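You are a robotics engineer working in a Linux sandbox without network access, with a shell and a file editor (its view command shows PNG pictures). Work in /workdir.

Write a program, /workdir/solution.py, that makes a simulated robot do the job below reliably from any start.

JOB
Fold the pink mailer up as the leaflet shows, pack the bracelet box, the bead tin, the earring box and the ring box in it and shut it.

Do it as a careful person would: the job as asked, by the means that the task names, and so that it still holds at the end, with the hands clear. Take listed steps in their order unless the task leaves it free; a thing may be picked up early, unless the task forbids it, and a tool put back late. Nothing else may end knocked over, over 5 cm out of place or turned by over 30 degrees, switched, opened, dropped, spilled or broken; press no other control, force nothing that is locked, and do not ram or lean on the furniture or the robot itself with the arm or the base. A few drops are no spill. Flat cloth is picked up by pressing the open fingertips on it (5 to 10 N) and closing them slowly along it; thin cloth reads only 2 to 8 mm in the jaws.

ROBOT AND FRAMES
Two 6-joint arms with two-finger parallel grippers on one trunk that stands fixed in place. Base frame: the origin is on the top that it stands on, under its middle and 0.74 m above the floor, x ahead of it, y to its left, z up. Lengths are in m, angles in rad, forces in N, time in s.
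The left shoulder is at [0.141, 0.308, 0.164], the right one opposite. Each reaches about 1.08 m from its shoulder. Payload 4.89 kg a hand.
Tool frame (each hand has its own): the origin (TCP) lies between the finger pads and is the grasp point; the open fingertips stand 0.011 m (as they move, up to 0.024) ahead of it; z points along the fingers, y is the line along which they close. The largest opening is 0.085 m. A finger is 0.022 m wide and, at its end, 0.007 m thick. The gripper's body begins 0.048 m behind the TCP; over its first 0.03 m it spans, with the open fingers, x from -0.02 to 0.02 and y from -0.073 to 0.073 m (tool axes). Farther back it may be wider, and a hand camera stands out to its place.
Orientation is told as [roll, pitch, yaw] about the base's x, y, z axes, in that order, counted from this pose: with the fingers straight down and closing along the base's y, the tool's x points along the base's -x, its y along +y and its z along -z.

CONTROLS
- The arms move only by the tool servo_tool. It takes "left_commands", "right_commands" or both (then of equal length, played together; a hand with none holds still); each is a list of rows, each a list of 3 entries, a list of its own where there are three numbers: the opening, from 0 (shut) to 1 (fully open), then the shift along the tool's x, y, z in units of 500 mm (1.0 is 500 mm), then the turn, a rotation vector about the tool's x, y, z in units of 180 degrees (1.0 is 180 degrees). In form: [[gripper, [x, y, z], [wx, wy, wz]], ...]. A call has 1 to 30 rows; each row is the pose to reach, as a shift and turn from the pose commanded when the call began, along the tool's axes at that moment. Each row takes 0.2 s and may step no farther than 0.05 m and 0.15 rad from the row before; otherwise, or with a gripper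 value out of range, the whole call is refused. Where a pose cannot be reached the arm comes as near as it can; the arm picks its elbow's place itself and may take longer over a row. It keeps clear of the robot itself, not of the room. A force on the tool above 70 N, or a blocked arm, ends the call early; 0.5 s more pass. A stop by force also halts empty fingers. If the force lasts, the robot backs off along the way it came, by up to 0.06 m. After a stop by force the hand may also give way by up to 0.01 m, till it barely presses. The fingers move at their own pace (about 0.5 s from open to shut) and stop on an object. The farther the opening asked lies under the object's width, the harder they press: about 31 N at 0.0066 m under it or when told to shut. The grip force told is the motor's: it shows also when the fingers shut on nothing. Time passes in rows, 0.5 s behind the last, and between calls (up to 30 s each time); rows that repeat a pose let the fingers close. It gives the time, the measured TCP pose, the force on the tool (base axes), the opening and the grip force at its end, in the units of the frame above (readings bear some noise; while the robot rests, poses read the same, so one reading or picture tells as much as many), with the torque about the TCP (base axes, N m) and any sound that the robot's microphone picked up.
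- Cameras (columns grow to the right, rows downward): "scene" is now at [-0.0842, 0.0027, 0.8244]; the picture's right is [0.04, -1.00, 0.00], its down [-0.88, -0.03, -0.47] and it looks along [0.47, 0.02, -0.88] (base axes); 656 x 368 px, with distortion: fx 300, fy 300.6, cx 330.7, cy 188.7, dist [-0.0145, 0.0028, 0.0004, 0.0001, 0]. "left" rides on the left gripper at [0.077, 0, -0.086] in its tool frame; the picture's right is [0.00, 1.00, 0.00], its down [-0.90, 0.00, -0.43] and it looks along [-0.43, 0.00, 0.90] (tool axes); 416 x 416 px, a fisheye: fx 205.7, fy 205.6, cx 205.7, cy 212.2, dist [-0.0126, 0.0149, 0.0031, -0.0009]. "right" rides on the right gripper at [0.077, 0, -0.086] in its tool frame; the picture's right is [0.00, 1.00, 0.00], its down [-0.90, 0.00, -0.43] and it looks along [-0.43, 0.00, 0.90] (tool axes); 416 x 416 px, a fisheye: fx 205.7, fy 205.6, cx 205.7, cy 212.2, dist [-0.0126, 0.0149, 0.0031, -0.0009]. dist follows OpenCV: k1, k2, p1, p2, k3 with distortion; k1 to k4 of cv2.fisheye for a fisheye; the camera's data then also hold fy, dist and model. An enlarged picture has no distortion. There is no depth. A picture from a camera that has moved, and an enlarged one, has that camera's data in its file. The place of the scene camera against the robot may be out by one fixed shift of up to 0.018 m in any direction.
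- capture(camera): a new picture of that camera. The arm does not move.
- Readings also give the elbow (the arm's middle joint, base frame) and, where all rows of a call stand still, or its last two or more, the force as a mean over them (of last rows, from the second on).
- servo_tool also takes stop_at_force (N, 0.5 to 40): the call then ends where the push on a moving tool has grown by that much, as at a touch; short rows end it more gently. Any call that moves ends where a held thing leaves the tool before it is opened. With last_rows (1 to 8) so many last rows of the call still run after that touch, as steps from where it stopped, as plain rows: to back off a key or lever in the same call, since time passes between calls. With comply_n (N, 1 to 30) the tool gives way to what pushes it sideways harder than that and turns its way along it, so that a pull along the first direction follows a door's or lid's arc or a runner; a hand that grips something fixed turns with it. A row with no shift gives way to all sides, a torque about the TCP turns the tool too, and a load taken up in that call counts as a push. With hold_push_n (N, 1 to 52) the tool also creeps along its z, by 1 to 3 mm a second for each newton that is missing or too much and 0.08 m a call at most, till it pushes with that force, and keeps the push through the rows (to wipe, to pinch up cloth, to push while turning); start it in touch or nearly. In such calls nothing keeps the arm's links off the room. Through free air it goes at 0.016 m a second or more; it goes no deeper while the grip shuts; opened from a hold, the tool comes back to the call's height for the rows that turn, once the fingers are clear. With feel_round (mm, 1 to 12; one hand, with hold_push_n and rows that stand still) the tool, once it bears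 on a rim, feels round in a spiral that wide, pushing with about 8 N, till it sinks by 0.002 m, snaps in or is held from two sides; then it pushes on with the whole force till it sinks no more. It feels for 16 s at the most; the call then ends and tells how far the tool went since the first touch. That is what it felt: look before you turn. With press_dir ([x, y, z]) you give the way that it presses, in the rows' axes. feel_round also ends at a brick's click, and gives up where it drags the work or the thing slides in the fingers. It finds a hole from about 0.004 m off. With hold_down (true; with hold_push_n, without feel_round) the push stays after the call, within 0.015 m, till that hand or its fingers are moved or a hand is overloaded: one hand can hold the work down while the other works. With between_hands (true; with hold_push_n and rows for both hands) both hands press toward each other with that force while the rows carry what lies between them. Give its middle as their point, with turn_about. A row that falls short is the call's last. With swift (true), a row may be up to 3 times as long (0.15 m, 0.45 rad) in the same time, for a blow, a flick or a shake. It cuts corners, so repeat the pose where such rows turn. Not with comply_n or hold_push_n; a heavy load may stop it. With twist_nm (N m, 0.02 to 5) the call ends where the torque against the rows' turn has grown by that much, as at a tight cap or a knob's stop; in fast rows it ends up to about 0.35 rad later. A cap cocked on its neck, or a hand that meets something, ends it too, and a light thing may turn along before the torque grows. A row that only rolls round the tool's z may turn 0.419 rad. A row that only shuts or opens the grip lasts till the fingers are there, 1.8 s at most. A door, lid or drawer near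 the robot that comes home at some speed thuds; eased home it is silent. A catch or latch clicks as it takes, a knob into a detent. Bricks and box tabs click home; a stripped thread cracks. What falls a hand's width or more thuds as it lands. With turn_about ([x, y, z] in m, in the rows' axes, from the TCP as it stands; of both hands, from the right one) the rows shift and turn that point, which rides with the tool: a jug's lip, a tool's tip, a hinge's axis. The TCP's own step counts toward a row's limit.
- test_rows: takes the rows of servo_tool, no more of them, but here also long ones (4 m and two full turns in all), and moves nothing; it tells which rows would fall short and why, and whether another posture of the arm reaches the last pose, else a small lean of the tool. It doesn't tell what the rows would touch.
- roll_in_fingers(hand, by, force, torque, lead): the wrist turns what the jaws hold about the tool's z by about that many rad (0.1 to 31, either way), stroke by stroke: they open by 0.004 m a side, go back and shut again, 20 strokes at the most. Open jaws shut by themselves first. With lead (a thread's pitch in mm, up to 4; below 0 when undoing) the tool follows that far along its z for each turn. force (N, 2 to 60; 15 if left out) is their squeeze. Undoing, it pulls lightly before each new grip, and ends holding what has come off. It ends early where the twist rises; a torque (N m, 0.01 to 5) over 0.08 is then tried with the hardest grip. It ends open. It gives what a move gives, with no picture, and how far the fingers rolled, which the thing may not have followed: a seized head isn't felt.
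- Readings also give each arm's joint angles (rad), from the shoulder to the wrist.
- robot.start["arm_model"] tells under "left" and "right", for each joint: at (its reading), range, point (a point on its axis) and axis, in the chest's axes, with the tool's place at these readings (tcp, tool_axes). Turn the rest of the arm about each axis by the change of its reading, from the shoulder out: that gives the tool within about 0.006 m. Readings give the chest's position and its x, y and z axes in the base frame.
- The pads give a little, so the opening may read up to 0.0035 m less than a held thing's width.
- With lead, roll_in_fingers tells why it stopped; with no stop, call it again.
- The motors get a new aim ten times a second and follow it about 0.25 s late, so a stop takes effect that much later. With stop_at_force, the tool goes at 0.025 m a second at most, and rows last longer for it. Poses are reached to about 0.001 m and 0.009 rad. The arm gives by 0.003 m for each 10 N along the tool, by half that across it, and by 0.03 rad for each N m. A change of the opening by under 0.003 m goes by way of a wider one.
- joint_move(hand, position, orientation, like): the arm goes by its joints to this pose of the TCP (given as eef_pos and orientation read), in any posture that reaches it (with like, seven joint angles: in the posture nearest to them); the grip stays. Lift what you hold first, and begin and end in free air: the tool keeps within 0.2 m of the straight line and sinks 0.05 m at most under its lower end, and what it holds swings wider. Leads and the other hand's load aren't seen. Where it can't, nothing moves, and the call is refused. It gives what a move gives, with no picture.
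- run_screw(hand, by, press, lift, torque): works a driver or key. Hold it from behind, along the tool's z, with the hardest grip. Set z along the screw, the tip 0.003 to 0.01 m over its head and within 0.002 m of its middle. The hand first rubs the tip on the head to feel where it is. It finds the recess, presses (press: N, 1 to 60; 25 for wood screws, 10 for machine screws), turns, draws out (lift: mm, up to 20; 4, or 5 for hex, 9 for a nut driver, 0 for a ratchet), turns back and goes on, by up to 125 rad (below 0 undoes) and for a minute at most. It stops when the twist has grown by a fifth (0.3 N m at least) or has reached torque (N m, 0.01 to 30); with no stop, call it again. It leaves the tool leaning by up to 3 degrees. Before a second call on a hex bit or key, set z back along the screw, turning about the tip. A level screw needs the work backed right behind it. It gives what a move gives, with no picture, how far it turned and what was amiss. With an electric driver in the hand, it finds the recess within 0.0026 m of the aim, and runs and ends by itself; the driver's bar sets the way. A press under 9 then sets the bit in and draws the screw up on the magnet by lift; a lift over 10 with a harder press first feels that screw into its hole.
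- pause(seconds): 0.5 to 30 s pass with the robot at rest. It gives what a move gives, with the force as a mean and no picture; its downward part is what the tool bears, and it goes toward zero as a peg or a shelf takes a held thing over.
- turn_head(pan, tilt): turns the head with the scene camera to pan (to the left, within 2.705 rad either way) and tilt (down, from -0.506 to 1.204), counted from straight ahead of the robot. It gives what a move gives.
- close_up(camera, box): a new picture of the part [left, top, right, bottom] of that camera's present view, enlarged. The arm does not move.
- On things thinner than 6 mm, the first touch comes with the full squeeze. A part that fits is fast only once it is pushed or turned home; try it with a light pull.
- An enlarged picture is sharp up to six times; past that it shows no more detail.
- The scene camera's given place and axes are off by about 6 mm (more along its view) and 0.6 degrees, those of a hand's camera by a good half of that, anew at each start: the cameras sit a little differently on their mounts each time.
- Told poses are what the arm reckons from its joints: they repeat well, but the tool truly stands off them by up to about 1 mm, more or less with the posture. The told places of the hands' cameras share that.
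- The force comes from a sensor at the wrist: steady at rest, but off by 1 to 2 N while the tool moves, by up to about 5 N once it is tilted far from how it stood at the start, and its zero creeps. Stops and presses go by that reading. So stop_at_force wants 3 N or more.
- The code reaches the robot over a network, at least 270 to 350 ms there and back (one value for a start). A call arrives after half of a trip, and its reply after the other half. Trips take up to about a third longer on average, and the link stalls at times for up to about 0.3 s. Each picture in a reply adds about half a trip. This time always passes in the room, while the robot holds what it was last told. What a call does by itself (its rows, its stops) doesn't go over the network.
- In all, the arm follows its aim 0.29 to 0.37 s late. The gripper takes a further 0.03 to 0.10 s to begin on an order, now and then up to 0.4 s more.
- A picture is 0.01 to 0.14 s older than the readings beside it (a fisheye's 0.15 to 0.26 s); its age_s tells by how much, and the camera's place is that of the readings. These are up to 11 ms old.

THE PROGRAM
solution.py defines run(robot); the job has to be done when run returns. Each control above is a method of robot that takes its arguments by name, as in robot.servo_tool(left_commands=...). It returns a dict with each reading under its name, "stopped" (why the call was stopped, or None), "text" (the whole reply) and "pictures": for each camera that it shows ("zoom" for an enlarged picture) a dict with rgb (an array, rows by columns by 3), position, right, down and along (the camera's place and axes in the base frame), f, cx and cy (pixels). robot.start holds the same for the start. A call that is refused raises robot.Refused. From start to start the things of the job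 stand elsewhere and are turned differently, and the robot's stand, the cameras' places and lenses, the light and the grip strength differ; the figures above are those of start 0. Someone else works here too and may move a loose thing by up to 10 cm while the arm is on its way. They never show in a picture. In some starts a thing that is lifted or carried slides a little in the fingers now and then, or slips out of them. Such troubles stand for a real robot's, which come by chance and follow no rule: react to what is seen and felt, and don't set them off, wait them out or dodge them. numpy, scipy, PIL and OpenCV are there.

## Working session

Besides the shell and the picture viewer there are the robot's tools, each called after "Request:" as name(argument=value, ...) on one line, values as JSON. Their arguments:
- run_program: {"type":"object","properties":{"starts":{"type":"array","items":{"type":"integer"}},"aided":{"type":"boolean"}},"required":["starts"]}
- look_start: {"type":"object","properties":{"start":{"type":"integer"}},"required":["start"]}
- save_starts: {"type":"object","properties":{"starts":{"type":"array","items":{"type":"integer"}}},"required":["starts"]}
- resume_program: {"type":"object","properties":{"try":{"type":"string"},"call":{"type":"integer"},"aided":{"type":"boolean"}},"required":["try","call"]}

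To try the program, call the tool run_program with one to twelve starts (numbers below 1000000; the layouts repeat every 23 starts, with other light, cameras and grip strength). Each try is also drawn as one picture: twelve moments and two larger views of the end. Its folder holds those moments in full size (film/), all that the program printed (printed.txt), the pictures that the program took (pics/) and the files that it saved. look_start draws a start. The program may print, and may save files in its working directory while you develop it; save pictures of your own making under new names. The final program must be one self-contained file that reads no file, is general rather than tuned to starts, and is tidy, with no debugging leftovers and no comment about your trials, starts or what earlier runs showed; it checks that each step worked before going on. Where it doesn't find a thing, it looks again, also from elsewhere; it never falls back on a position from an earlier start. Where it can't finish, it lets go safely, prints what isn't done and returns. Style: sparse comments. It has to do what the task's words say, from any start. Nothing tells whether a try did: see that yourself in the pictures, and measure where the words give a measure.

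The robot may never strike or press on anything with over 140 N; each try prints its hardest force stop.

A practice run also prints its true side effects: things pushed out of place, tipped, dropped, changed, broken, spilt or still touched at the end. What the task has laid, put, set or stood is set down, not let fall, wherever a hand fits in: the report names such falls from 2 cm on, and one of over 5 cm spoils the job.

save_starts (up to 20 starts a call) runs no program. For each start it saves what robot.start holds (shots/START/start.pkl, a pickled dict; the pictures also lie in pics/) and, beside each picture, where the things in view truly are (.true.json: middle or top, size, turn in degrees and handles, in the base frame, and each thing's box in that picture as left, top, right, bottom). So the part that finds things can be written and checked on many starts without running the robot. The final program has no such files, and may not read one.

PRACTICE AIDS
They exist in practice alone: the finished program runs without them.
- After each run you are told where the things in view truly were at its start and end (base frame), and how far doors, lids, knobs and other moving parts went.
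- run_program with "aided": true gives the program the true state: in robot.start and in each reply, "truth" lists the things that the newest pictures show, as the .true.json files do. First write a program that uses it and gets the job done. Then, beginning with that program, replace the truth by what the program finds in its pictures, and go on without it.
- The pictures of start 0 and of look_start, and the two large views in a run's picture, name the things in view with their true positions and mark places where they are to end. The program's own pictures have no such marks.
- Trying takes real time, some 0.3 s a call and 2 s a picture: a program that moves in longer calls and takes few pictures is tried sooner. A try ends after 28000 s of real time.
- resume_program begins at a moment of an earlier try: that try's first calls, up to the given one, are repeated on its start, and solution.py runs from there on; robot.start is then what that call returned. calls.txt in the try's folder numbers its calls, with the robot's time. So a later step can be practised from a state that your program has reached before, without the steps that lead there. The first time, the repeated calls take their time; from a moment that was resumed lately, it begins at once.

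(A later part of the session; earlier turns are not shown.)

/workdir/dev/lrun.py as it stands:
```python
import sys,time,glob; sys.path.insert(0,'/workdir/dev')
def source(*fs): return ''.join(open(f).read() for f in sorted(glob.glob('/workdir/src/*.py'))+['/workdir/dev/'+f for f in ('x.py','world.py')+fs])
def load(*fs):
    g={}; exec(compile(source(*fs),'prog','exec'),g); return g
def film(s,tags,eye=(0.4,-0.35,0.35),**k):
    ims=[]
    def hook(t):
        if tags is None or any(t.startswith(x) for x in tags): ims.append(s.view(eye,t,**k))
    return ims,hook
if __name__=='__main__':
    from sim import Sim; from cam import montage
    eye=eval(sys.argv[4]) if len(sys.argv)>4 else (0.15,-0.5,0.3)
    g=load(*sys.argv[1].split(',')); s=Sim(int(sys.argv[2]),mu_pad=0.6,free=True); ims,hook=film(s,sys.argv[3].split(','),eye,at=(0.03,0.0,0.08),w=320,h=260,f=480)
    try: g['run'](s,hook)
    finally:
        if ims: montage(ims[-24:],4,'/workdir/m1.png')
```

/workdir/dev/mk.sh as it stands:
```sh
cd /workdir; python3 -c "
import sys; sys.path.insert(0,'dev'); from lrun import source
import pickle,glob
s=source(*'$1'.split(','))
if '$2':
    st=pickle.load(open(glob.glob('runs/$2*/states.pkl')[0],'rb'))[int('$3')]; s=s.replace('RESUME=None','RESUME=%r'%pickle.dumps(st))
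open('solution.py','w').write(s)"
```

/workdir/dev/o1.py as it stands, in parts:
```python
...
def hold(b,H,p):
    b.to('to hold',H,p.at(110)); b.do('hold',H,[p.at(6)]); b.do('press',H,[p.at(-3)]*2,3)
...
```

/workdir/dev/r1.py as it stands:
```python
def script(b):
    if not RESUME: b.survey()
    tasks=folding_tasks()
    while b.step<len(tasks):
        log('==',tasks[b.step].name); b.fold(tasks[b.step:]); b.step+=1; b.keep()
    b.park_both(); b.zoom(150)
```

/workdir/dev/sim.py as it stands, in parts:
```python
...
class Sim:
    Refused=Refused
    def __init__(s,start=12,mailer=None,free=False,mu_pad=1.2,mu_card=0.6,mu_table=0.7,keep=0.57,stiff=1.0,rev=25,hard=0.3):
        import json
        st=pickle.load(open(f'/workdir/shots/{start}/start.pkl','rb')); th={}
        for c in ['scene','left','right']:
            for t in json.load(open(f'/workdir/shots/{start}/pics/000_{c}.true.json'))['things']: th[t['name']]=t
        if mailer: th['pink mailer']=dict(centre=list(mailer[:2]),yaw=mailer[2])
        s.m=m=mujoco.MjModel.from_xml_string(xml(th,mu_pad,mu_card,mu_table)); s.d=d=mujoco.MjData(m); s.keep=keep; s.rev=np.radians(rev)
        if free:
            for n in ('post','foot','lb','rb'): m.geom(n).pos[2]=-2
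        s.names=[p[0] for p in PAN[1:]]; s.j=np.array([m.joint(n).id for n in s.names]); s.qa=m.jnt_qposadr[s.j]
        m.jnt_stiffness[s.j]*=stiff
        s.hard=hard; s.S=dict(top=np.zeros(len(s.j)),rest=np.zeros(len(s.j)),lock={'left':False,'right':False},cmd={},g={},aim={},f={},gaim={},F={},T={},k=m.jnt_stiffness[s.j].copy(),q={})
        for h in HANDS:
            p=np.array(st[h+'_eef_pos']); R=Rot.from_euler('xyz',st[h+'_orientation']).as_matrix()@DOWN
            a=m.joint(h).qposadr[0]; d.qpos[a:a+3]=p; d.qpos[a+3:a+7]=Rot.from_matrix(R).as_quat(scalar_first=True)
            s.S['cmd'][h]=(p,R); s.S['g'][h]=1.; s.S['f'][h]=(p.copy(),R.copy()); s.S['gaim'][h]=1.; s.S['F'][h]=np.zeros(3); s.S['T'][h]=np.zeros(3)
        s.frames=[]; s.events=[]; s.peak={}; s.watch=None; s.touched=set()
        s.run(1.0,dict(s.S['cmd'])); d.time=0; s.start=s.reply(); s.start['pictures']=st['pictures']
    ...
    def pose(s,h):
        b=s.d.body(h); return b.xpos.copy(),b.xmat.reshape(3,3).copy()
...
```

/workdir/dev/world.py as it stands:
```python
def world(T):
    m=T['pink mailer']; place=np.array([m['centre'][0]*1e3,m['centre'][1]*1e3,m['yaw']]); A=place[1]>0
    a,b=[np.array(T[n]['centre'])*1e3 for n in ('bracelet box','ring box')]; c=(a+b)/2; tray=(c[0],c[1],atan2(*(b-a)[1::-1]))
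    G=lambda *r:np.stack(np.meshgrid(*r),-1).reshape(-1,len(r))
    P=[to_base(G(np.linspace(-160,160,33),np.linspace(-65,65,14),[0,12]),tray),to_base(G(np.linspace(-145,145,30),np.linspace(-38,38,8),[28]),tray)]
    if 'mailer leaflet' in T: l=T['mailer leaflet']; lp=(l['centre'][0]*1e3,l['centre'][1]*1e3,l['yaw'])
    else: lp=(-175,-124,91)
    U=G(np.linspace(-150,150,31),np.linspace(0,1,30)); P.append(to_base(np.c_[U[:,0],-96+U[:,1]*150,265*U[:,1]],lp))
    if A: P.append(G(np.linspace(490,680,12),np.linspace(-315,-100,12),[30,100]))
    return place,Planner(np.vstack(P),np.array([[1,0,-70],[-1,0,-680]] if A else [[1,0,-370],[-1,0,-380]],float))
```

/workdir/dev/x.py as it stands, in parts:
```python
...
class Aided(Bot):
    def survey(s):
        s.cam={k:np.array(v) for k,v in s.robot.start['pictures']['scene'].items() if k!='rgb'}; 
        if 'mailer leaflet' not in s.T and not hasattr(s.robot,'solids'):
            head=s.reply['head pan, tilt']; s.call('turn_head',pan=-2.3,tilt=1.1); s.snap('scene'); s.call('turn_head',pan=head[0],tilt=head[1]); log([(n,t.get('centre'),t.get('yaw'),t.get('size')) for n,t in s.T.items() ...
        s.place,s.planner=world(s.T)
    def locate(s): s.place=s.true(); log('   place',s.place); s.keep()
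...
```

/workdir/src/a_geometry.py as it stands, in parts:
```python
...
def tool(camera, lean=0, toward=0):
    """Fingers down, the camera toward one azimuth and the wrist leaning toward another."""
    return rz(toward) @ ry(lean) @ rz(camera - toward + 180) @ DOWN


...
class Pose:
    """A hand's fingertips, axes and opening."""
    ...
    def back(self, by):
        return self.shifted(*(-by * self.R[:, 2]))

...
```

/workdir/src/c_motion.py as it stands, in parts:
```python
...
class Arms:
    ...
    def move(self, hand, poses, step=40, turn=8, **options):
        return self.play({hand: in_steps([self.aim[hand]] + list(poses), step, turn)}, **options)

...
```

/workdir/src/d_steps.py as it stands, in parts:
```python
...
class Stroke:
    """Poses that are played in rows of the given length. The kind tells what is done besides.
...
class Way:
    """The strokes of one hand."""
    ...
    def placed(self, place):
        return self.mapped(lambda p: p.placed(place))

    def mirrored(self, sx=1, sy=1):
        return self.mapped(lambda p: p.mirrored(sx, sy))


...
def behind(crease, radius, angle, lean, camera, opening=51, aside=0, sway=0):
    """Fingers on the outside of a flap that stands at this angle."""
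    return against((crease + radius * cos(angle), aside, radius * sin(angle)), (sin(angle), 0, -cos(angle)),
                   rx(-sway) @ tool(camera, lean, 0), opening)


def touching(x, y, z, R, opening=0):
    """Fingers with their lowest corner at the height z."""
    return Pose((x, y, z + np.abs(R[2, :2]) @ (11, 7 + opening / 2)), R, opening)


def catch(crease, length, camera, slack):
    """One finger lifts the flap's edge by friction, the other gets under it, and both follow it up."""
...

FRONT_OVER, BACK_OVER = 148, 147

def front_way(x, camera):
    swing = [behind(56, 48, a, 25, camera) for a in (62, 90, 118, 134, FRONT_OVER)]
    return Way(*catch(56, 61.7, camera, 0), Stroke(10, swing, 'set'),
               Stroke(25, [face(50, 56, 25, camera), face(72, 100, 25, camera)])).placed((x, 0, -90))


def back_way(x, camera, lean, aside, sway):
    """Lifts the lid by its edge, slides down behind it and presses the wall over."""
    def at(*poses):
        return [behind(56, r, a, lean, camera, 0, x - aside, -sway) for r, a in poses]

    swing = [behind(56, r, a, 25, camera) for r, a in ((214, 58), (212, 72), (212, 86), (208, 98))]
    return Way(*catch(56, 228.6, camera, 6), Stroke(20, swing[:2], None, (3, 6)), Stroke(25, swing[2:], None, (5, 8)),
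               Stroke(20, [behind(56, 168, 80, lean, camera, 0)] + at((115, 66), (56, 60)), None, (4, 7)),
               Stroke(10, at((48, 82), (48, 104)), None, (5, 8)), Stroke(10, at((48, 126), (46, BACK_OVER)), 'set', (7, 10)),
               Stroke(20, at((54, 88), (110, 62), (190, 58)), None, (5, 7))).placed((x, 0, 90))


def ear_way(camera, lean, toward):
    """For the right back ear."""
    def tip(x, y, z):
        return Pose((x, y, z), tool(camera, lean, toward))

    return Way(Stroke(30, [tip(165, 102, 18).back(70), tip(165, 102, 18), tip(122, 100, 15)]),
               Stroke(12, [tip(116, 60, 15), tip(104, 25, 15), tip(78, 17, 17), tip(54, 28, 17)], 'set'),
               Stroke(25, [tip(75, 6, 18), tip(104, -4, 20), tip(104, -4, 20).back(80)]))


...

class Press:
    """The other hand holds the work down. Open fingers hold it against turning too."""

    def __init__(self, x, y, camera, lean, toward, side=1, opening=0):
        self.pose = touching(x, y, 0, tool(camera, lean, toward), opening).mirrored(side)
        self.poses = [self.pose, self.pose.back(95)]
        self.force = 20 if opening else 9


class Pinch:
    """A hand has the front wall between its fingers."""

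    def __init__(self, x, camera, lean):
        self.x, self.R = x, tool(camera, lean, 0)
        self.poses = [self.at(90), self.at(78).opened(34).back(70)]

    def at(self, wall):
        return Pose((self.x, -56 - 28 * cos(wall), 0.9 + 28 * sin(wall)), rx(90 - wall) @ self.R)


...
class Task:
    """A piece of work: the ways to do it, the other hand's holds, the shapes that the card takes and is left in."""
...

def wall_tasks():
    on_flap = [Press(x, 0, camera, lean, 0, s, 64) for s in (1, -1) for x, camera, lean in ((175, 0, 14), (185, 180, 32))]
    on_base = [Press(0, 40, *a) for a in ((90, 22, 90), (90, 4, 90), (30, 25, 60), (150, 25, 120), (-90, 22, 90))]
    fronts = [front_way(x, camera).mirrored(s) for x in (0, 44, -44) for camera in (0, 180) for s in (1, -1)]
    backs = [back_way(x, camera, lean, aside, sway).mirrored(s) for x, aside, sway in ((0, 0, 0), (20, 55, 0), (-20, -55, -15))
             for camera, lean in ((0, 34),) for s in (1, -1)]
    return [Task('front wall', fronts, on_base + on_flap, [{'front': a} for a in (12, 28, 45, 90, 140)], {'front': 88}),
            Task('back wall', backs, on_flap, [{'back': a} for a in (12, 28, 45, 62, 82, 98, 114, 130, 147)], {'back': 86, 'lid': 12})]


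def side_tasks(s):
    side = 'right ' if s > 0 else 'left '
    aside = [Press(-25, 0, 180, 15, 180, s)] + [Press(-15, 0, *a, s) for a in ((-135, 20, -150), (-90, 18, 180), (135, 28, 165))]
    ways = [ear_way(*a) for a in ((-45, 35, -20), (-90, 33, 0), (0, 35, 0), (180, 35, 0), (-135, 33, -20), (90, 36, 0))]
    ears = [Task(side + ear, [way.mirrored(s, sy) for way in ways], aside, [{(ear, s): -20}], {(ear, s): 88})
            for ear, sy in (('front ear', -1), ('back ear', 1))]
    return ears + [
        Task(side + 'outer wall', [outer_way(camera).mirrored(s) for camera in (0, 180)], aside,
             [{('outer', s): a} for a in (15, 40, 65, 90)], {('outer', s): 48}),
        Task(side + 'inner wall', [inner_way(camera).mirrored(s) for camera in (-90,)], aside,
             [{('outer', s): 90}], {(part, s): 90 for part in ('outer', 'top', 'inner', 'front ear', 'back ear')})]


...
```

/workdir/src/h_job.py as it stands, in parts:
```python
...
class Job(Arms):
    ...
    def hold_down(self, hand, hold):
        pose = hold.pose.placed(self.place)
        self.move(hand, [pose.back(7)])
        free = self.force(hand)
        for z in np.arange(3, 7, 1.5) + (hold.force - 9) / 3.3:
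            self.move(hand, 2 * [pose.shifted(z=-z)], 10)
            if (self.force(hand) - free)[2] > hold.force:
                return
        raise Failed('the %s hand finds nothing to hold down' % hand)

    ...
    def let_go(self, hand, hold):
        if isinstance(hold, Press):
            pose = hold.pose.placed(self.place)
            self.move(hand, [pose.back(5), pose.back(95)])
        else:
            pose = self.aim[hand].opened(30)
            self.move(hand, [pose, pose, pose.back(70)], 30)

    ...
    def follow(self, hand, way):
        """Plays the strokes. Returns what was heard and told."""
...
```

```bash
cd /workdir; for s in 12 4 13; do echo "=== $s"; cat runs/024_start$s/log.txt | cut -c1-220 | tail -32; done
```

```text
=== 12
== front wall
1 travel t4/3 [0 0 1 0]  | l[198.5  -0.   94.9] F[-0.1 -0.2 -0.5] w65
3 travel t12/12 [0 0 1 0]  | r[   0.6 -116.1   59.7] F[ 0.3 -0.3  0.3] w52
4 hold_down t14/13 [0 0 1 0]  | l[177.2   0.4   9.7] F[-0.2 -0.3 -0.4] w65
5 hold_down t16/16 [0 0 1 0]  | l[175.3  -0.6   3.6] F[ 6.7  2.4 34.9] w61
6 follow t18/21 [0 0 1 0]  | r[   0.7 -115.9    5.2] F[ 0.1 -0.1  0.5] w52
7 feel_table t20/23 [0 0 1 0]  | r[   0.9 -115.9    1.9] F[-0.7  1.9  8. ] w52
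8 feel_edge t22/27 [0 0 1 0]  | r[   0.6 -134.6    0.7] F[-0.1  0.   0.2] w52
9 feel_edge t23/30 [0 0 1 0]  | r[   0.1 -133.8    0.4] F[-0.1  0.1  0.1] w52
10 feel_edge t24/31 [0 0 1 0]  | r[   0.8 -132.3    0.6] F[-0.  -0.5 -0.1] w52
11 feel_edge t25/33 [0 0 1 0]  | r[   0.6 -131.3    0.8] F[ 0.1 -0.6  0.1] w52
12 feel_edge t26/35 [0 0 1 0]  | r[   0.9 -130.7    0.7] F[-1.2 -2.9 -0.2] w51
13 follow t30/42 [3 17 36 -5]15 fw=6 riw=6 row=4 rwt=6 | r[  -1.3 -106.9   36.4] F[-1.2 -5.6 -1.4] w52
14 follow t32/45 [3 18 38 -5]16  | r[  -0.1 -106.4   37.5] F[ 0.5 -4.5 -1.4] w52
15 follow t35/51 [9 77 30 -22]18 fw=9 rbe=14 rfe=14 riw=1 rlw=10 row=16 rwt=1 | r[ -2.3 -28.9  23.1] F[-8.2 -9.1  2.2] w52
18 follow t48/71 [6 78 22 -22]11 fw=1 rbe=6 rfe=6 rlw=1 row=7 | l[175.6   2.    3. ] F[ 4.1  5.4 21.8] w66 r[ -0.5 -80.3  94.4] F[ 0.9 -0.5 -1.1] w50
    > stopped in row 3 (right hand): the held thing left the tool; the commanded pose is now the measured one
18 follow t48/71 [6 78 22 -22]11  | l[175.6   2.    3. ] F[ 4.1  5.4 21.8] w66 r[ -0.5 -80.3  94.4] F[ 0.9 -0.5 -1.1] w50
20 let_go t51/75 [6 76 22 -22]11  | l[197.2   0.4  93.6] F[ 0.2 -0.  -1.1] w65 r[ -0.2 -82.7  95.7] F[ 0.5 -0.3 -0.7] w50
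    > stopped in row 4 (left hand): the held thing left the tool; the commanded pose is now the measured one
20 let_go t51/75 [6 76 22 -22]11  | l[197.2   0.4  93.6] F[ 0.2 -0.  -1.1] w65 r[ -0.2 -82.7  95.7] F[ 0.5 -0.3 -0.7] w50
   place [ 171. -130.   71.]
== back wall
21 travel t77/126 [0 0 21 0]10  | l[587.6 -18.6 329.3] F[-0.9  0.8 -0.5] w65
22 travel t81/133 [1 -1 20 0]10  | r[ 71.6 -59.4  93.5] F[ 1.1 -2.5  0.1] w34
23 take_wall t83/135 [1 -1 20 0]10  | r[ 44.5 -56.7  29.1] F[ 1.2 -1.8  0.3] w34
24 take_wall t85/139 [1 -1 20 0]10  | r[ 44.2 -56.9  29.2] F[ 1.4 -1.5  0. ] w0
FAILED the right hand missed the front wall
=== 4
5 hold_down t14/15 [0 0 1 0]  | r[ 1.  41.2  6. ] F[-0.5  2.4  8.3] w0
6 hold_down t15/18 [0 0 1 0]  | r[ 1.1 41.2  5.8] F[-3.5  0.6 16.2] w0
7 follow t17/20 [0 0 1 0]  | l[  43.4 -116.7    4.8] F[ 0.4  0.5 -0.1] w52
8 feel_table t19/24 [0 0 1 0]  | l[  42.9 -116.6    1.8] F[-0.7  1.6  6.7] w52
9 feel_edge t21/29 [0 0 1 0]  | l[  43.6 -134.3    0.7] F[0.8 0.8 0.5] w51
10 feel_edge t22/31 [0 0 1 0]  | l[  42.9 -133.6    0.7] F[0.4 0.7 0. ] w51
11 feel_edge t23/32 [0 0 1 0]  | l[  43.3 -132.1    0.9] F[0.4 0.6 0.1] w51
12 feel_edge t24/34 [0 0 1 0]  | l[  42.8 -131.4    0.5] F[0.3 1.  0.3] w51
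13 feel_edge t26/38 [0 0 1 0]  | l[  43.5 -130.8    0.7] F[0.3 0.3 0. ] w51
14 feel_edge t27/40 [0 0 1 0]  | l[  43.5 -130.5    1.1] F[ 0.5 -2.8 -0.1] w51
15 follow t31/48 [1 0 1 1] fw=48 | l[  44.6 -106.1   36. ] F[ 0.3 -2.7 -0.8] w52
16 follow t32/52 [1 0 1 1] fw=50 | l[  44.8 -104.3   37.2] F[-0.4 -2.9 -1.3] w51
17 follow t36/58 [1 0 1 1] fw=145 lfe=-12 rfe=-12 | l[ 43.6 -27.2  23.7] F[ 0.  -5.7  3. ] w52
19 follow t47/76 [1 0 1 1] fw=87 rfe=-7 | l[ 43.5 -81.8  96.3] F[-0.6 -0.1 -0.5] w51
20 let_go t49/78 [1 0 1 1] lfe=-7 | r[19.7 75.1 92. ] F[-0.3 -0.7 -0.4] w0
   place [ 216. -150.   67.]
== back wall
21 travel t70/113 [0 0 1 0]  | r[-184.3 -256.4  330.1] F[ 0.3  0.6 -0.2] w0
22 travel t75/117 [0 0 1 0]  | l[ 71.3 -59.4  93.8] F[ 0.5  1.3 -1. ] w35
23 take_wall t76/119 [0 0 1 0]  | l[ 44.6 -57.4  28.6] F[ 0.6  1.2 -1.1] w35
24 take_wall t79/124 [0 0 1 0]  | l[ 44.5 -57.3  28.6] F[ 0.8  1.4 -1.1] w2
25 carry t83/134 [-18 -8 1 -70]  | l[-56.6 -69.4  28.7] F[ 0.4 -0.1 -0.4] w2
26 let_go t85/138 [0 0 1 0]  | l[ 70.9 -59.1  93.1] F[-0.4 -0.7 -1.2] w30
   place [ 216. -170.   -3.]
28 travel t92/146 [0 0 1 0]  | l[132.5 596.8 330. ] F[-0.8  0.3 -0.7] w30
30 travel t99/153 [0 0 1 0]  | r[197.7   0.3  95. ] F[ 0.2 -0.2 -0.5] w65
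31 travel t103/157 [0 0 1 0]  | l[ 19.3 283.2  60.1] F[-0.6  0.5 -0.4] w51
32 hold_down t105/160 [0 0 1 0]  | r[176.4  -0.1  10.2] F[ 0.8  0.  -0.1] w65
33 hold_down t107/163 [0 0 5 0]1 riw=-7 row=-2 rwt=-6 | r[175.6  -0.1  -1.4] F[ 1.3 -0.3  7. ] w64
34 hold_down t108/165 [0 0 5 0]1  | r[175.7  -0.3  -1.6] F[ 0.  -0.5 11. ] w65
35 hold_down t110/169 [0 0 5 0]1  | r[175.5   0.2  -1.5] F[-0.1 -2.5 14.3] w66
FAILED the right hand finds nothing to hold down
=== 13
10 travel t23/27 [0 0 1 0]  | r[-0.5 75.4 92.6] F[ 0.8  0.1 -0.1] w0
12 travel t34/43 [0 0 1 0]  | r[573.2 393.1 330.3] F[-0.2  0.4  0. ] w0
13 travel t37/46 [0 0 1 0]  | l[-261.8  304.9  329.7] F[-0.4  0.7  0.2] w85
14 travel t42/50 [0 0 1 0]  | l[  43.5 -117.    60.4] F[-0.1  0.1  0.4] w51
16 travel t48/58 [0 0 1 0]  | r[ 0.5 76.  92.6] F[0.3 0.4 0.1] w0
17 hold_down t50/61 [0 0 1 0]  | r[-0.5 42.9 10.9] F[ 0.3 -0.1  0. ] w0
18 hold_down t51/63 [0 0 1 0]  | r[-0.3 41.8  5.6] F[ 1.4  3.1 10.6] w0
19 follow t52/65 [0 0 1 0]  | l[  43.7 -115.9    4.7] F[0.1 0.1 0.4] w51
20 feel_table t54/67 [0 0 1 0]  | l[  43.9 -116.5    1.8] F[-0.7 -0.5  9.1] w52
21 feel_edge t56/72 [0 -1 1 0]  | l[  43.2 -134.3    0.5] F[-0.2  0.5  0.1] w51
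22 feel_edge t57/73 [0 -1 1 0]  | l[  43.2 -134.3    0.5] F[0.1 0.4 0. ] w51
23 feel_edge t58/75 [0 -1 1 0]  | l[  43.7 -132.8    0.3] F[-0.1  0.3 -0.1] w51
24 feel_edge t59/76 [-1 -1 1 0]  | l[  43.2 -131.9    0.3] F[ 0.  -0.1  0.1] w51
25 feel_edge t60/80 [-1 -1 1 0]  | l[  43.1 -131.2    0.6] F[ 0.5 -1.7  0.1] w51
26 follow t64/85 [-0 1 5 1]4 bw=4 fw=38 | l[  44.6 -106.9   36.2] F[-0.6 -3.9 -0.6] w51
27 follow t66/88 [-0 1 6 1]5 fw=40 | l[  44.  -104.9   36.9] F[ 0.1 -3.4 -0.3] w51
28 follow t69/94 [1 0 1 1] bw=0 fw=146 lfe=-22 rfe=-14 | l[ 44.  -27.3  22.7] F[ 0.1 -4.9  3. ] w52
30 follow t80/113 [1 0 1 1] fw=137 lfe=-16 rfe=-9 | l[ 43.4 -82.1  96.2] F[-0.3  0.1 -0.9] w51
31 let_go t82/115 [1 0 1 2] fw=87 lfe=-9 | r[-0.1 75.9 92.5] F[-0.1 -0.3 -0.5] w0
   place [ 49. 190. -94.]
== back wall
33 travel t97/137 [0 0 1 0]  | r[585.4 372.7 330. ] F[-0.2  0.5 -0.1] w0
34 travel t100/140 [0 0 1 0]  | l[  0.4 -60.   98.5] F[-0.1  0.1  0. ] w34
35 take_wall t102/143 [0 0 1 0]  | l[  0.  -57.2  28.5] F[ 0.2 -0.3  0.1] w34
36 take_wall t104/146 [0 0 1 0]  | l[  0.  -56.8  28.4] F[0.  0.  0.4] w2
38 carry t114/172 [63 246 1 170]  | l[ 73.  301.5  28.5] F[0.2 0.7 1. ] w2
39 let_go t116/175 [0 0 1 0]  | l[  0.4 -59.1  98.9] F[-0.6 -0.5 -0.3] w30
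   place [289. 110.  76.]
40 travel t119/178 [0 0 1 0]  | l[ 225.8 -119.9  379.9] F[-0.2  0.  -0.3] w30
41 travel t126/186 [0 0 1 0]  | r[192.3   1.7  95.6] F[-1.1 -0.4 -0.5] w64
    > right hand out of reach, approached as far as the arm can: row 26 (row 26: the arm would meet the other arm; short by 0.005 m and 0.017 rad)
FAILED a move fell short: out of reach
```

```bash
cd /workdir; cat runs/024_start6/log.txt | grep -v -E "feel_edge|travel|hold_down" | cut -c1-200
```

```text
== front wall
3 follow t9/9 [0 0 1 0]  | l[115.7  62.5   8.1] F[-0.1  0.   0.1] w0
4 feel_table t10/11 [0 0 1 0]  | l[115.8  62.9   5.1] F[-1.4 -1.7  7.7] w0
5 follow t12/13 [0 0 1 0]  | l[152.8  62.5   9.6] F[-0.4 -0.1  0.2] w0
6 follow t14/17 [-60 1 1 -1]  | l[82.8 63.1  3.6] F[ 0.8 -0.2  0.2] w0
7 follow t16/20 [-60 1 1 -1]  | l[86.6 86.7 74.9] F[ 0.3  0.2 -0.4] w0
   place [ 96. 196. -88.]
15 follow t40/51 [0 0 1 0]  | l[  43.7 -116.1    4.9] F[-0.6 -0.1 -0.2] w51
16 feel_table t42/53 [0 0 1 0]  | l[  44.4 -116.3    1.6] F[-1.7 -0.8 10. ] w52
23 follow t53/74 [0 2 6 1]5 bw=5 fw=38 | l[  44.8 -105.6   35.6] F[ 0.7 -2.6 -1.4] w51
24 follow t55/77 [0 2 6 1]5  | l[  45.  -104.9   36.1] F[-0.3 -2.7 -1.4] w51
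25 follow t58/83 [0 1 1 1] bw=0 fw=146 lfe=-26 | l[ 44.3 -26.7  22.4] F[ 0.6 -4.3  1.4] w51
27 follow t70/100 [0 1 1 1] fw=144 lfe=-22 | l[ 43.5 -81.6  95.6] F[-0.4  0.5 -1.5] w51
28 let_go t71/103 [4 1 1 2] fw=88 lfe=-8 | r[ 0.2 75.8 91.5] F[-0.8  0.3  0. ] w0
   place [ 97. 192. -86.]
== back wall
32 take_wall t114/180 [0 0 1 0]  | l[  0.4 -57.2  28.5] F[-0.1 -0.3 -0.4] w34
33 take_wall t116/184 [0 0 1 0]  | l[  0.5 -57.3  29. ] F[-0.1  0.1  0.3] w2
34 carry t121/201 [28 118 1 -90]  | l[-28.5 117.8  28.9] F[ 0.3  0.5 -0.6] w2
35 let_go t123/206 [0 0 1 0]  | l[  0.3 -59.7  98.7] F[-0.2 -0.5 -1.3] w30
   place [ 217.  172. -176.]
41 follow t139/227 [0 0 1 0]  | r[-19.8 283.8   4.5] F[0.7 0.1 0.2] w51
42 feel_table t141/230 [0 0 1 0]  | r[-19.7 283.9   1.5] F[0.4 1.2 8.6] w51
49 follow t152/254 [-0 -2 1 1] l=6 tf=2 | r[-20.3 286.9  35.4] F[ 0.5  2.2 -0.4] w51
50 follow t155/263 [-1 -2 1 1] bw=35 l=14 tf=5 | r[-20.3 219.2 148.5] F[-0.2  1.9 -0.1] w51
51 follow t157/267 [-1 -2 1 1] bw=63 l=12 | r[-19.6 130.8 196.7] F[ 0.4  1.1 -0.9] w51
52 follow t159/271 [-1 -2 1 1] bw=90 l=10 | r[-20.   36.5 201. ] F[-0.1  1.8  0.2] w51
53 follow t163/280 [-1 -2 1 1] bw=63 l=36 tf=-110 | r[-54.8  93.4  42.7] F[0.1 1.8 1.3] w0
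54 follow t164/287 [-1 -2 1 1] bw=102 l=18 | r[-54.7  54.1  40.2] F[ 0.6  3.4 -0.1] w0
55 follow t166/293 [-1 -5 1 2] bw=143 lbe=-4 l=16 rbe=-4 | r[-55.   17.1  26.9] F[-0.9  5.6  2.9] w0
57 follow t180/323 [-1 -5 1 2] bw=87 lbe=-1 l=20 rbe=-1 tf=-58 | r[-54.6 165.5 155.2] F[-0.3  1.  -0.3] w0
59 let_go t182/327 [-1 -5 1 2]  | l[235.5  -0.4  86.4] F[-0.7 -0.5 -1.8] w64 r[-54.7 165.6 155.2] F[0.6 0.9 0.1] w0
    > stopped in row 4 (left hand): the held thing left the tool; the commanded pose is now the measured one
59 let_go t182/327 [-1 -5 1 2]  | l[235.5  -0.4  86.4] F[-0.7 -0.5 -1.8] w64 r[-54.7 165.6 155.2] F[0.6 0.9 0.1] w0
   place [ 218.  177. -174.]
== right front ear
61 take_wall t203/367 [0 0 1 0]  | l[-45.  -57.   29.1] F[0.1 0.5 0.4] w34
62 take_wall t206/371 [0 0 1 0] fw=88 | l[-44.7 -57.3  29.6] F[0.4 0.2 0.6] w2
63 carry t209/379 [124 27 1 -20] bw=85 | l[ 62.2 -11.2  29.6] F[0.  0.4 1.1] w2
64 let_go t211/382 [0 0 1 0]  | l[-70.7 -59.8  93.9] F[0.3 0.2 0.2] w30
   place [ 98. 137. 166.]
72 follow t232/417 [29 32 1 0]  | l[ 122.4 -100.5   14.7] F[ 0.1 -0.7 -0.9] w0
73 follow t236/427 [-27 37 1 8] bw=87 lfe=-11 l=8 rbe=10 | l[ 57.3 -29.3  16.3] F[12.8 -3.9 -4.2] w0
75 follow t248/451 [-26 38 1 9] fw=80 l=4 | l[147.4  18.7  85.1] F[-0.6 -0.5 -2. ] w0
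76 let_go t250/455 [-27 38 1 5] bw=83 llw=-19 l=10 | r[-58.   12.1  90.2] F[-0.1 -0.5  0.3] w0
   place [115.  94. 171.]
== right back ear
79 take_wall t276/500 [0 0 1 0]  | l[-44.2 -57.3  29.9] F[-0.3  0.2  0.6] w34
80 take_wall t278/505 [-2 -0 1 0] fw=88 | l[-45.2 -57.3  29.6] F[-0.7 -0.   0.4] w2
81 carry t280/510 [41 -14 1 -10]  | l[-11.2 -61.9  29.7] F[ 0.2 -0.1  1.7] w2
82 let_go t283/513 [-2 -1 1 0]  | l[-70.2 -59.2  94.3] F[ 0.2  0.4 -0.1] w30
   place [ 77. 114. 161.]
89 follow t304/546 [7 2 1 -2]  | l[122.6 100.1  15.4] F[-0.7 -0.4 -1.6] w0
90 follow t308/556 [4 3 1 -1] bw=75 l=14 rbe=145 rlw=125 | l[55.  27.8 17.3] F[ 4.9 -1.  -1.3] w0
92 follow t320/580 [4 3 1 -1] fw=85 rbe=86 rlw=74 | l[150.1  -4.9  85.5] F[-1.  -0.9 -1.9] w0
93 let_go t322/584 [5 3 1 -1]  | r[-57.9  12.1  90.3] F[-0.3 -0.4  0.7] w0
   place [ 71. 113. 160.]
== left front ear
100 follow t341/616 [-26 -40 1 17]  | r[-121.5  -99.7   15.4] F[-0.5 -0.3  1.3] w0
101 follow t345/624 [-26 -39 1 17] l=14 rlw=101 | r[-53.7 -27.8  18. ] F[-2.9 -1.1  1.1] w0
103 follow t357/645 [-27 -39 1 16] llw=-25 | r[-146.8   19.8   85.6] F[-0.7 -0.4  0.6] w0
104 let_go t359/649 [-30 -41 2 17]1 bw=51 l=16 rlw=74 | l[58.2 11.2 90.2] F[-0.8 -0.6 -1.4] w0
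   place [113. 141. 177.]
== left back ear
110 follow t374/669 [0 0 1 0]  | r[-122.1   99.9   15.3] F[-0.4 -0.6  1. ] w0
111 follow t378/677 [0 0 1 0] bw=73 lbe=149 l=18 | r[-53.9  28.4  17.7] F[-1.1 -1.2  0.7] w0
113 follow t390/705 [-1 -0 1 0] lbe=89 | r[-147.2   -3.6   87.5] F[-0.1 -0.4  0.8] w0
114 let_go t392/708 [-1 -0 1 0] rlw=63 | l[49.7 -0.3 94.1] F[-0.6 -0.4 -1.4] w0
   place [114. 141. 177.]
== left outer wall
119 follow t402/721 [0 0 1 0]  | r[-213.9    0.4    5.3] F[ 0.  -0.7  0.2] w52
120 feel_table t404/724 [0 0 1 0]  | r[-213.8    0.3    1.6] F[1.2 0.4 6.6] w52
127 follow t415/744 [1 0 1 0] liw=10 low=13 lwt=10 | r[-209.6   -0.3   34.5] F[-1.1 -0.1  0.3] w52
128 follow t417/748 [1 0 1 0] low=38 | r[-172.6   -0.3   73.8] F[-1.  -0.2  0.8] w52
129 follow t420/752 [1 0 1 0] fw=78 liw=7 low=87 lwt=8 | r[-91.7   0.5 103.7] F[-1.2 -1.1  0.8] w52
130 follow t421/755 [1 0 1 0] liw=1 lwt=1 | r[-156.4    0.9  133.5] F[-0.7 -0.7  0.6] w52
131 let_go t423/759 [1 0 1 0]  | l[50.  -0.2 94.1] F[-1.   0.7 -1.9] w0
   place [113. 141. 177.]
== left inner wall
FAILED no free way for the right arm
```

```bash
cd /workdir
python3 - <<'E'
p='/workdir/src/d_steps.py'; s=open(p).read()
a=s.index('def back_way'); b=s.index('def ear_way')
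s=s[:a]+'''def back_way(x, camera, lean):
    """Lifts the lid by its edge, slides down behind it and presses the wall over. The other hand bends the lid back."""
    def at(*poses):
        return [behind(56, r, a, lean, camera) for r, a in poses]

    swing = [behind(56, r, a, 25, camera) for r, a in ((214, 58), (212, 72), (212, 86), (208, 102))]
    return Way(*catch(56, 228.6, camera, 6), Stroke(20, swing[:2], None, (3, 6)), Stroke(25, swing[2:], None, (5, 7)),
               Stroke(20, at((150, 102), (48, 104)), None, (6, 7)), Stroke(10, at((48, 126), (46, BACK_OVER)), 'set', (6, 9)),
               Stroke(20, at((50, 100), (85, 38), (130, 32)), None, (9, 10))).placed((x, 0, 90))


'''+s[b:]
s=s.replace("FRONT_OVER, BACK_OVER = 148, 147","FRONT_OVER, BACK_OVER = 148, 151")
a=s.index('class Press'); b=s.index('class Pinch')
s=s[:a]+'''class Press:
    """The other hand holds the base down."""

    def __init__(self, x, y, camera, lean, toward, side=1):
        self.pose = touching(x, y, 0, tool(camera, lean, toward)).mirrored(side)
        self.poses = [self.pose, self.pose.back(95)]


'''+s[b:]
a=s.index('def wall_tasks'); b=s.index('def side_tasks')
s=s[:a]+'''def wall_tasks():
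    behind_front = [Press(0, 34, *a) for a in ((90, 22, 90), (90, 6, 90), (30, 25, 60), (150, 25, 120), (-90, 26, 90))]
    before_back = [Press(0, -17, *a) for a in ((-90, 15, -90), (-60, 22, -45), (-120, 22, -135))]
    fronts = [front_way(x, camera).mirrored(s) for x in (0, 44, -44) for camera in (0, 180) for s in (1, -1)]
    backs = [back_way(x, camera, lean).mirrored(s) for x in (0, 25, -25) for camera, lean in ((0, 34), (180, 44)) for s in (1, -1)]
    lids = [{'back': a} for a in (12, 28, 45, 62, 82, 104)] + [{'back': a, 'lid': 100 - a} for a in (126, 150)]
    return [Task('front wall', fronts, behind_front, [{'front': a} for a in (12, 28, 45, 90, 140)], {'front': 88}),
            Task('back wall', backs, before_back, lids + [{'back': 88, 'lid': -28}], {'back': 87, 'lid': -28})]


'''+s[b:]
open(p,'w').write(s)
p='/workdir/src/h_job.py'; s=open(p).read()
s=s.replace("np.arange(3, 7, 1.5) + (hold.force - 9) / 3.3:","(4, 5.5, 7):").replace("> hold.force:","> 11:")
open(p,'w').write(s)
E
cat > dev/r4.py <<'E'
import os
def script(b):
    b.survey(); b.planner.things=b.planner.things+[0,0,-900]; T=wall_tasks(); K=eval(os.environ.get('K','0,0'))
    def go(t,w,h):
        way=t.ways[w].placed(b.place); hold=t.holds[h]
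        for hand,p in (('left',hold.poses[1].placed(b.place)),('right',way.poses[0])): b.move(hand,[b.aim[hand].at(400),p.at(400),p])
        b.hold_down('left',hold); b.follow('right',way); b.let_go('left',hold); b.shape.update(t.after); b.locate()
        for hand,y in (('left',500),('right',-500)): b.move(hand,[b.aim[hand].at(400),Pose((400,y,400),tool(180))])
    go(T[0],0,0); go(T[1],*K)
E
K=0,0 dev/py dev/lrun.py r4.py 12 follow,let_go "(0.6,-0.05,0.15)"; grep -v -E "feel_edge|go " log.txt | cut -c1-170
```

```text
5 hold_down t18/5 [0 0 1 0]  | l[ 0.  36.6 10.6] F[0. 0. 0.] w0
6 hold_down t19/6 [-0 -0 1 0]  | l[-0.  35.   5.3] F[-0.2  1.1 19.3] w0
7 follow t21/6 [-0 -0 1 0]  | r[   0.6 -116.3    5. ] F[0. 0. 0.] w51
8 feel_table t22/6 [0 -1 1 0]  | r[   0.6 -116.2    1.5] F[-0.1 -0.1  8.7] w51
14 follow t31/9 [0 -0 1 0] fw=49 | r[  -0.6 -106.2   35.3] F[-0.2 -1.8 -0.5] w51
15 follow t33/9 [0 -0 1 0] fw=50 | r[  -0.6 -104.9   36.5] F[-0.2 -1.8 -0.5] w51
16 follow t36/10 [0 -0 1 0] fw=146 lfe=-5 rfe=-5 | r[ -0.1 -26.9  22.7] F[-0.4 -5.6  4.6] w51
18 follow t38/11 [0 -0 1 0] fw=88 lfe=0 rfe=0 | r[  0.  -82.5  95.7] F[ 0. -0. -0.] w51
   place [ 247.1 -131.7   93.1]
26 hold_down t69/17 [0 0 1 0]  | l[  0.  -18.8   9.6] F[ 0. -0.  0.] w0
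27 hold_down t70/17 [-0 0 1 0]  | l[  0.  -17.7   4. ] F[ 0.2 -0.6 18.7] w0
28 follow t72/18 [-0 0 1 -0]  | r[ -0.6 283.2   5. ] F[ 0. -0. -0.] w51
29 feel_table t73/18 [-0 0 1 0]  | r[ -0.6 283.1   1.4] F[0.1 0.1 7.9] w51
36 follow t83/20 [-0 0 1 0] bw=5 l=8 tf=4 | r[  0.6 287.4  35.9] F[0.1 2.7 0.3] w51
37 follow t86/21 [-0 0 1 0] bw=31 l=19 | r[  0.6 219.3 148.8] F[ 0.   0.3 -0.4] w51
38 follow t88/21 [-0 0 1 0] bw=54 l=24 | r[  0.  131.7 197.2] F[ 0.   0.5 -0.4] w51
39 follow t90/21 [-0 0 1 0] bw=76 l=35 | r[  0.   23.  199.1] F[ 0.1  0.6 -0. ] w51
40 follow t93/22 [-0 -0 1 0] bw=16 l=146 tf=-34 | r[-0.1 54.1 42.1] F[-0.3  0.3  5.5] w51
    > touch left body/tuck flap, left box/tuck flap, left inner/tuck flap
41 follow t94/23 [-0 -1 1 0] bw=25 llw=-3 l=157 rlw=-3 tf=-72 | r[-0.1 11.8 30.4] F[-0.3  6.9 12.7] w52
    > touch left inner/tuck flap
43 follow t98/24 [-0 0 1 0] bw=30 llw=0 l=129 rlw=0 tf=-39 | r[  0.  175.5  63. ] F[-0. -0.  0.] w51
    > touch left inner/tuck flap
    > touch left body/tuck flap, left box/tuck flap, left inner/tuck flap, left palm2/tuck flap
    > touch left body/tuck flap, left box/tuck flap
   place [ 246.9 -131.9   93.2]
```

```bash
cd /workdir; sed -i 's/hard=0.3/hard=0.12/' dev/sim.py; K=0,0 dev/py dev/lrun.py r4.py 12 follow,let_go "(0.6,-0.05,0.15)"; grep -v -E "feel_edge|go " log.txt | cut -c1-170 | tail -16
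```

```text
   place [ 247.1 -131.8   93.1]
26 hold_down t69/16 [0 0 1 0]  | l[  0.  -18.8   9.6] F[ 0. -0.  0.] w0
27 hold_down t70/16 [0 0 1 0]  | l[  0.  -17.7   4. ] F[ 0.2 -0.6 18.7] w0
28 follow t72/17 [0 0 1 -0]  | r[ -0.6 283.2   5. ] F[ 0. -0. -0.] w51
29 feel_table t73/17 [0 0 1 0]  | r[ -0.6 283.1   1.4] F[0.1 0.1 8.4] w51
36 follow t83/19 [-0 0 1 0] bw=5 l=8 tf=4 | r[  0.6 287.4  35.9] F[0.1 2.6 0.3] w51
37 follow t86/20 [-0 0 1 0] bw=33 l=16 | r[  0.6 219.3 148.8] F[ 0.1  0.3 -0.4] w51
38 follow t88/20 [-0 0 1 0] bw=60 | r[  0.  131.7 197.2] F[ 0.   0.4 -0.3] w51
39 follow t90/21 [-0 0 1 0] bw=90 | r[  0.   23.  199.1] F[ 0.   0.5 -0.1] w51
40 follow t93/21 [-0 0 1 0] bw=104 l=4 tf=0 | r[ 0.  54.1 41.2] F[-0.   1.6  1.6] w51
41 follow t94/22 [-0 -1 1 0] bw=146 lbe=-5 l=-61 rbe=-5 | r[-0.  12.9 29.3] F[-0.  13.6  7. ] w51
    > touch left box/lid
43 follow t98/23 [-0 -1 1 0] bw=84 lbe=-0 l=-30 rbe=-0 | r[  0.  175.5  63. ] F[ 0.  0. -0.] w51
    > touch left box/lid
    > touch left box/lid, lid/right box
   place [ 247.9 -131.9   93.1]
```

View /workdir/m1.png

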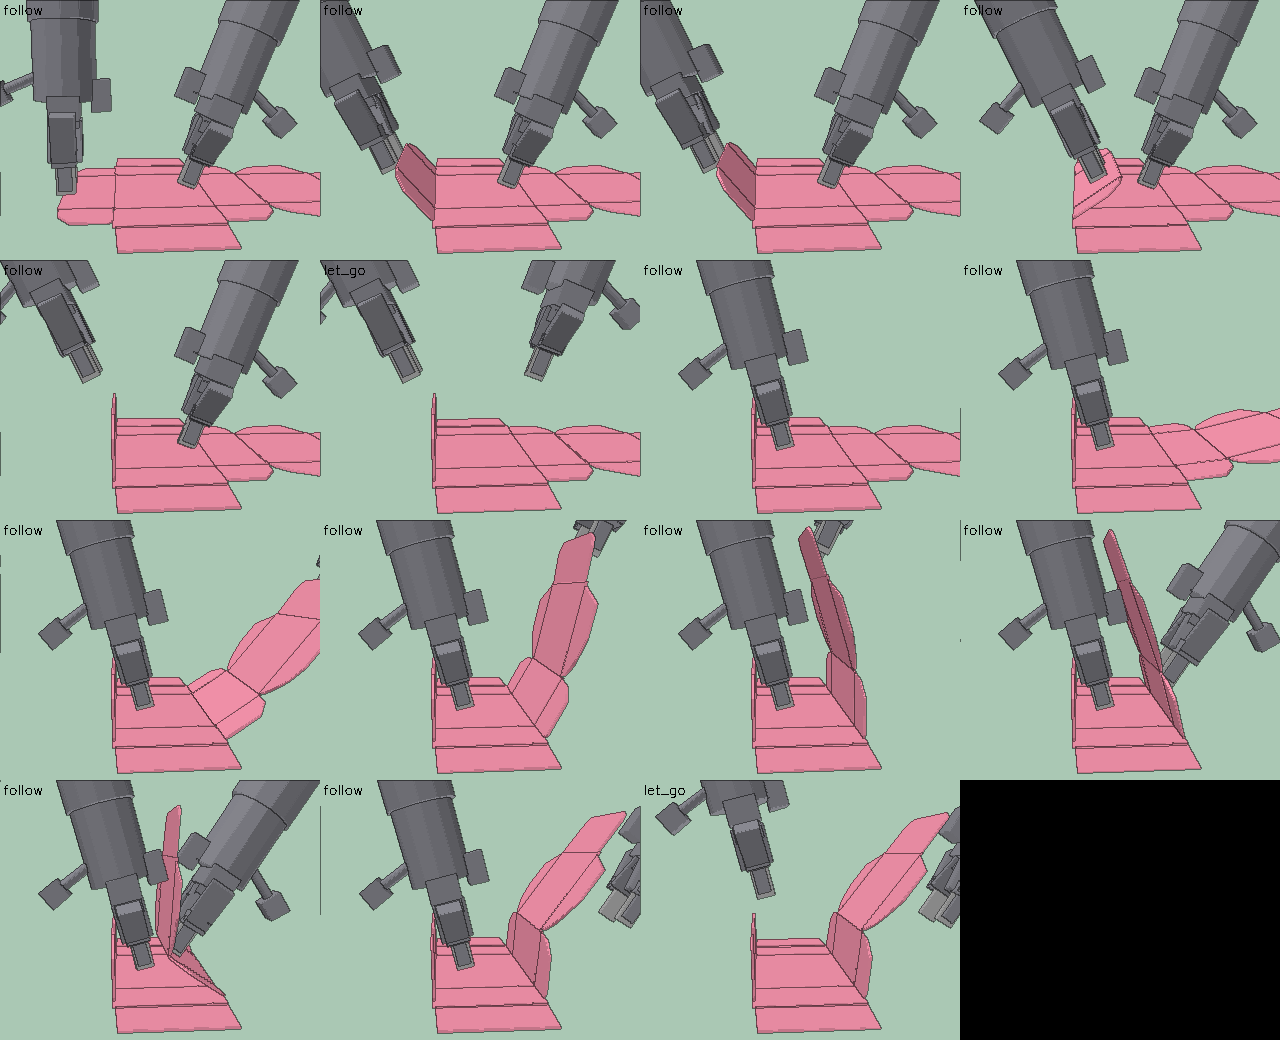

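```bash
cd /workdir; python3 - <<'E'
p='/workdir/src/d_steps.py'; s=open(p).read()
s=s.replace("Press(0, -17, *a) for a in ((-90, 15, -90), (-60, 22, -45), (-120, 22, -135))","Press(0, -20, *a) for a in ((-90, 19, -90), (-60, 25, -50), (-120, 25, -130))")
s=s.replace("at((50, 100), (85, 38), (130, 32))","at((50, 100), (85, 38), (140, 26))")
s=s.replace("{'back': 88, 'lid': -28}], {'back': 87, 'lid': -28}","{'back': 88, 'lid': -24}], {'back': 87, 'lid': -24}")
open(p,'w').write(s)
E
(dev/py dev/plan.py 13 7 6 1 3 5 9 10 11 15 17 18 > /tmp/p1.txt 2>&1 &  dev/py dev/plan.py 20 21 12 0 2 4 8 14 16 19 22 > /tmp/p2.txt 2>&1; wait) ; cat /tmp/p1.txt /tmp/p2.txt | tr -d '\n' | sed 's/[0-9]s\([0-9]\)/s\n\1/g; s/   */ /g; s/ *carry//g'
```

```text
13 [ 44 156 -96] shove r->[ 47 191 -96] fw:l90(14) l 6->[ 87 131 -66] bw:r22(1) l 7->[ 87 171 -6] rfe:r11(15) rbe:r01(15) lfe:l10(22) lbe:l40(25) r 13->[ 307 251 -106] low:l00(21) liw:l03(21) row:r00(21) riw:r00(9) 3s
7 [ 43 153 -78] shove r->[ 30 211 -78] fw:l12(13) FAILED found no place for the back wall s
6 [ 98 136 -87] shove l->[ 94 195 -87] fw:l90(9) l 4->[ 94 155 -117] bw:r41(9) l 12->[ 34 175 -17] rfe:r01(17) rbe:r01(17) lfe:l13(21) lbe:l43(21) l 6->[134 195 3] low:l00(13) r 12->[ 274 175 -107] liw:l03(19) row:r00(24) riw:r03(16) 8s
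1 [ 56 175 -106] fw:l90(4) l 3->[ 96 155 -116] bw:r01(10) l 12->[ 36 175 -16] rfe:r01(18) rbe:r01(18) lfe:l13(23) lbe:l43(23) l 6->[136 195 4] low:l00(16) r 12->[ 276 195 -106] liw:l03(18) row:r00(17) riw:r03(13) 3s
3 [ 41 151 -83] shove r->[ 34 202 -83] fw:l42(15) l 7->[ 114 142 -123] bw:r01(8) l 11->[ 314 222 -103] rfe:r00(12) rbe:r00(9) lfe:l40(6) lbe:l00(11) low:l00(11) liw:l00(9) row:r00(12) riw:r03(11) 1s
5 [ 96 150 -95] shove l->[ 99 185 -95] fw:l90(12) l 6->[ 99 125 -65] bw:r22(4) l 13->[ 319 225 -115] rfe:r00(16) rbe:r00(16) lfe:l10(16) lbe:l00(6) low:l00(14) liw:l01(12) row:r00(16) riw:r00(9) 1s
9 [ 45 180 -87] shove r->[ 43 199 -87] fw:l42(13) l 18->[263 139 83] bw:l52(6) r 11->[ 83 179 173] rfe:l41(25) rbe:l11(22) lfe:r03(7) lbe:r13(7) low:r13(7) liw:r03(7) r 3->[123 199 193] row:l00(15) riw:l00(8) 4s
10 [ 45 178 -72] shove l->[ 31 219 -72] fw:l12(10) l 19->[251 159 88] bw:l52(3) r 10->[ 71 159 168] rfe:l00(13) rbe:l10(13) lfe:r03(14) lbe:r13(14) low:r13(14) liw:r03(14) l 4->[131 139 178] row:l00(17) riw:l01(15) 4s
11 [ 94 168 -83] shove l->[ 89 203 -83] fw:l90(10) FAILED no hand can take the mailer s
15 [ 74 153 -85] shove l->[ 69 204 -85] fw:l92(11) FAILED no hand can take the mailer s
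17 [ 71 172 -111] fw:l90(2) FAILED no hand can take the mailer s
18 [ 78 163 -60] shove l->[ 51 208 -60] fw:l02(6) l 9->[ 112 148 -120] bw:r01(9) l 12->[ 72 168 -10] rfe:r11(14) rbe:r01(14) lfe:l20(24) lbe:l00(24) r 4->[132 148 0] low:l00(17) r 12->[ 252 168 -110] liw:l01(15) row:r00(9) riw:r03(11) 3s
20 [ 85 157 -73] shove l->[ 67 214 -73] fw:l42(10) l 6->[ 67 194 -113] bw:r61(8) r 8->[ 87 174 -183] rfe:l41(22) rbe:l10(15) lfe:r03(20) lbe:r13(20) low:r13(20) liw:r03(6) l 3->[ 127 174 -173] row:l00(14) riw:l01(15) 3s
21 [ 73 159 -81] shove l->[ 64 210 -81] fw:l92(13) FAILED found no place for the back wall s
12 [ 247 -132 93] fw:l02(25) l 10->[ 287 -172 3] bw:l41(15) rfe:l03(9) rbe:l13(9) l 12->[ 287 -132 113] lfe:r10(14) lbe:r40(6) low:r00(14) liw:r00(8) row:l00(7) l 2->[ 287 -152 103] riw:l01(15) 5s
0 [ 221 -152 120] fw:l01(-3) l 13->[ 241 -172 0] bw:l41(15) rfe:l03(5) rbe:l13(5) l 13->[ 281 -152 120] lfe:r10(15) lbe:r40(5) low:r00(13) liw:r00(7) row:l00(10) riw:l01(15) 4s
2 [ 246 -152 81] fw:l02(25) l 10->[ 286 -192 -9] bw:l41(15) rfe:l03(16) rbe:l03(16) r 8->[ 286 -172 -79] lfe:l00(20) lbe:l00(25) low:l00(25) liw:l03(25) l 2->[ 286 -172 -69] row:r00(15) riw:r01(15) 4s
4 [ 216 -151 66] fw:l92(25) l 8->[ 236 -171 -4] bw:l41(15) rfe:l03(15) rbe:l13(15) r 8->[ 296 -171 -74] lfe:l40(10) lbe:l00(10) low:l00(10) liw:l00(9) row:r00(6) riw:r00(9) 4s
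8 [ 234 -122 89] fw:l00(25) l 13->[ 254 -202 -11] bw:l41(15) rfe:l03(5) rbe:l03(5) l 7->[ 294 -242 -71] lfe:l00(10) lbe:l00(10) low:l00(10) liw:l00(9) row:r00(10) riw:r00(9) 5s
14 [ 221 -121 57] fw:l03(25) l 7->[ 241 -141 -3] bw:l41(15) rfe:l00(23) rbe:l10(23) l 9->[ 281 -161 -83] lfe:l03(23) lbe:l03(25) low:l03(25) liw:l03(25) l 3->[ 281 -161 -63] row:r00(17) riw:r01(15) 5s
16 [ 237 -131 103] fw:l02(20) l 13->[ 277 -211 -17] bw:l41(15) rfe:r03(11) rbe:l13(17) l 7->[ 297 -271 -77] lfe:l00(12) lbe:l00(12) low:l00(12) liw:l00(5) row:r00(7) riw:r03(12) 3s
19 [ 217 -123 87] fw:l00(25) r 11->[ 257 -203 -13] bw:l41(13) rfe:l43(9) rbe:l13(9) r 7->[ 297 -203 -73] lfe:l40(8) lbe:l00(8) low:l00(8) liw:l00(8) row:r00(8) riw:r00(8) 3s
22 [ 217 -175 79] fw:l02(25) l 11->[ 277 -195 -11] bw:l41(15) rfe:l43(17) rbe:l13(17) l 14->[ 277 -135 119] lfe:r10(20) lbe:r40(9) low:r00(19) liw:r01(12) row:l00(12) l 2->[ 277 -155 119] riw:l01(15) 48s
```

```bash
cd /workdir; dev/mk.sh r1.py
```

```text
(no output)
```

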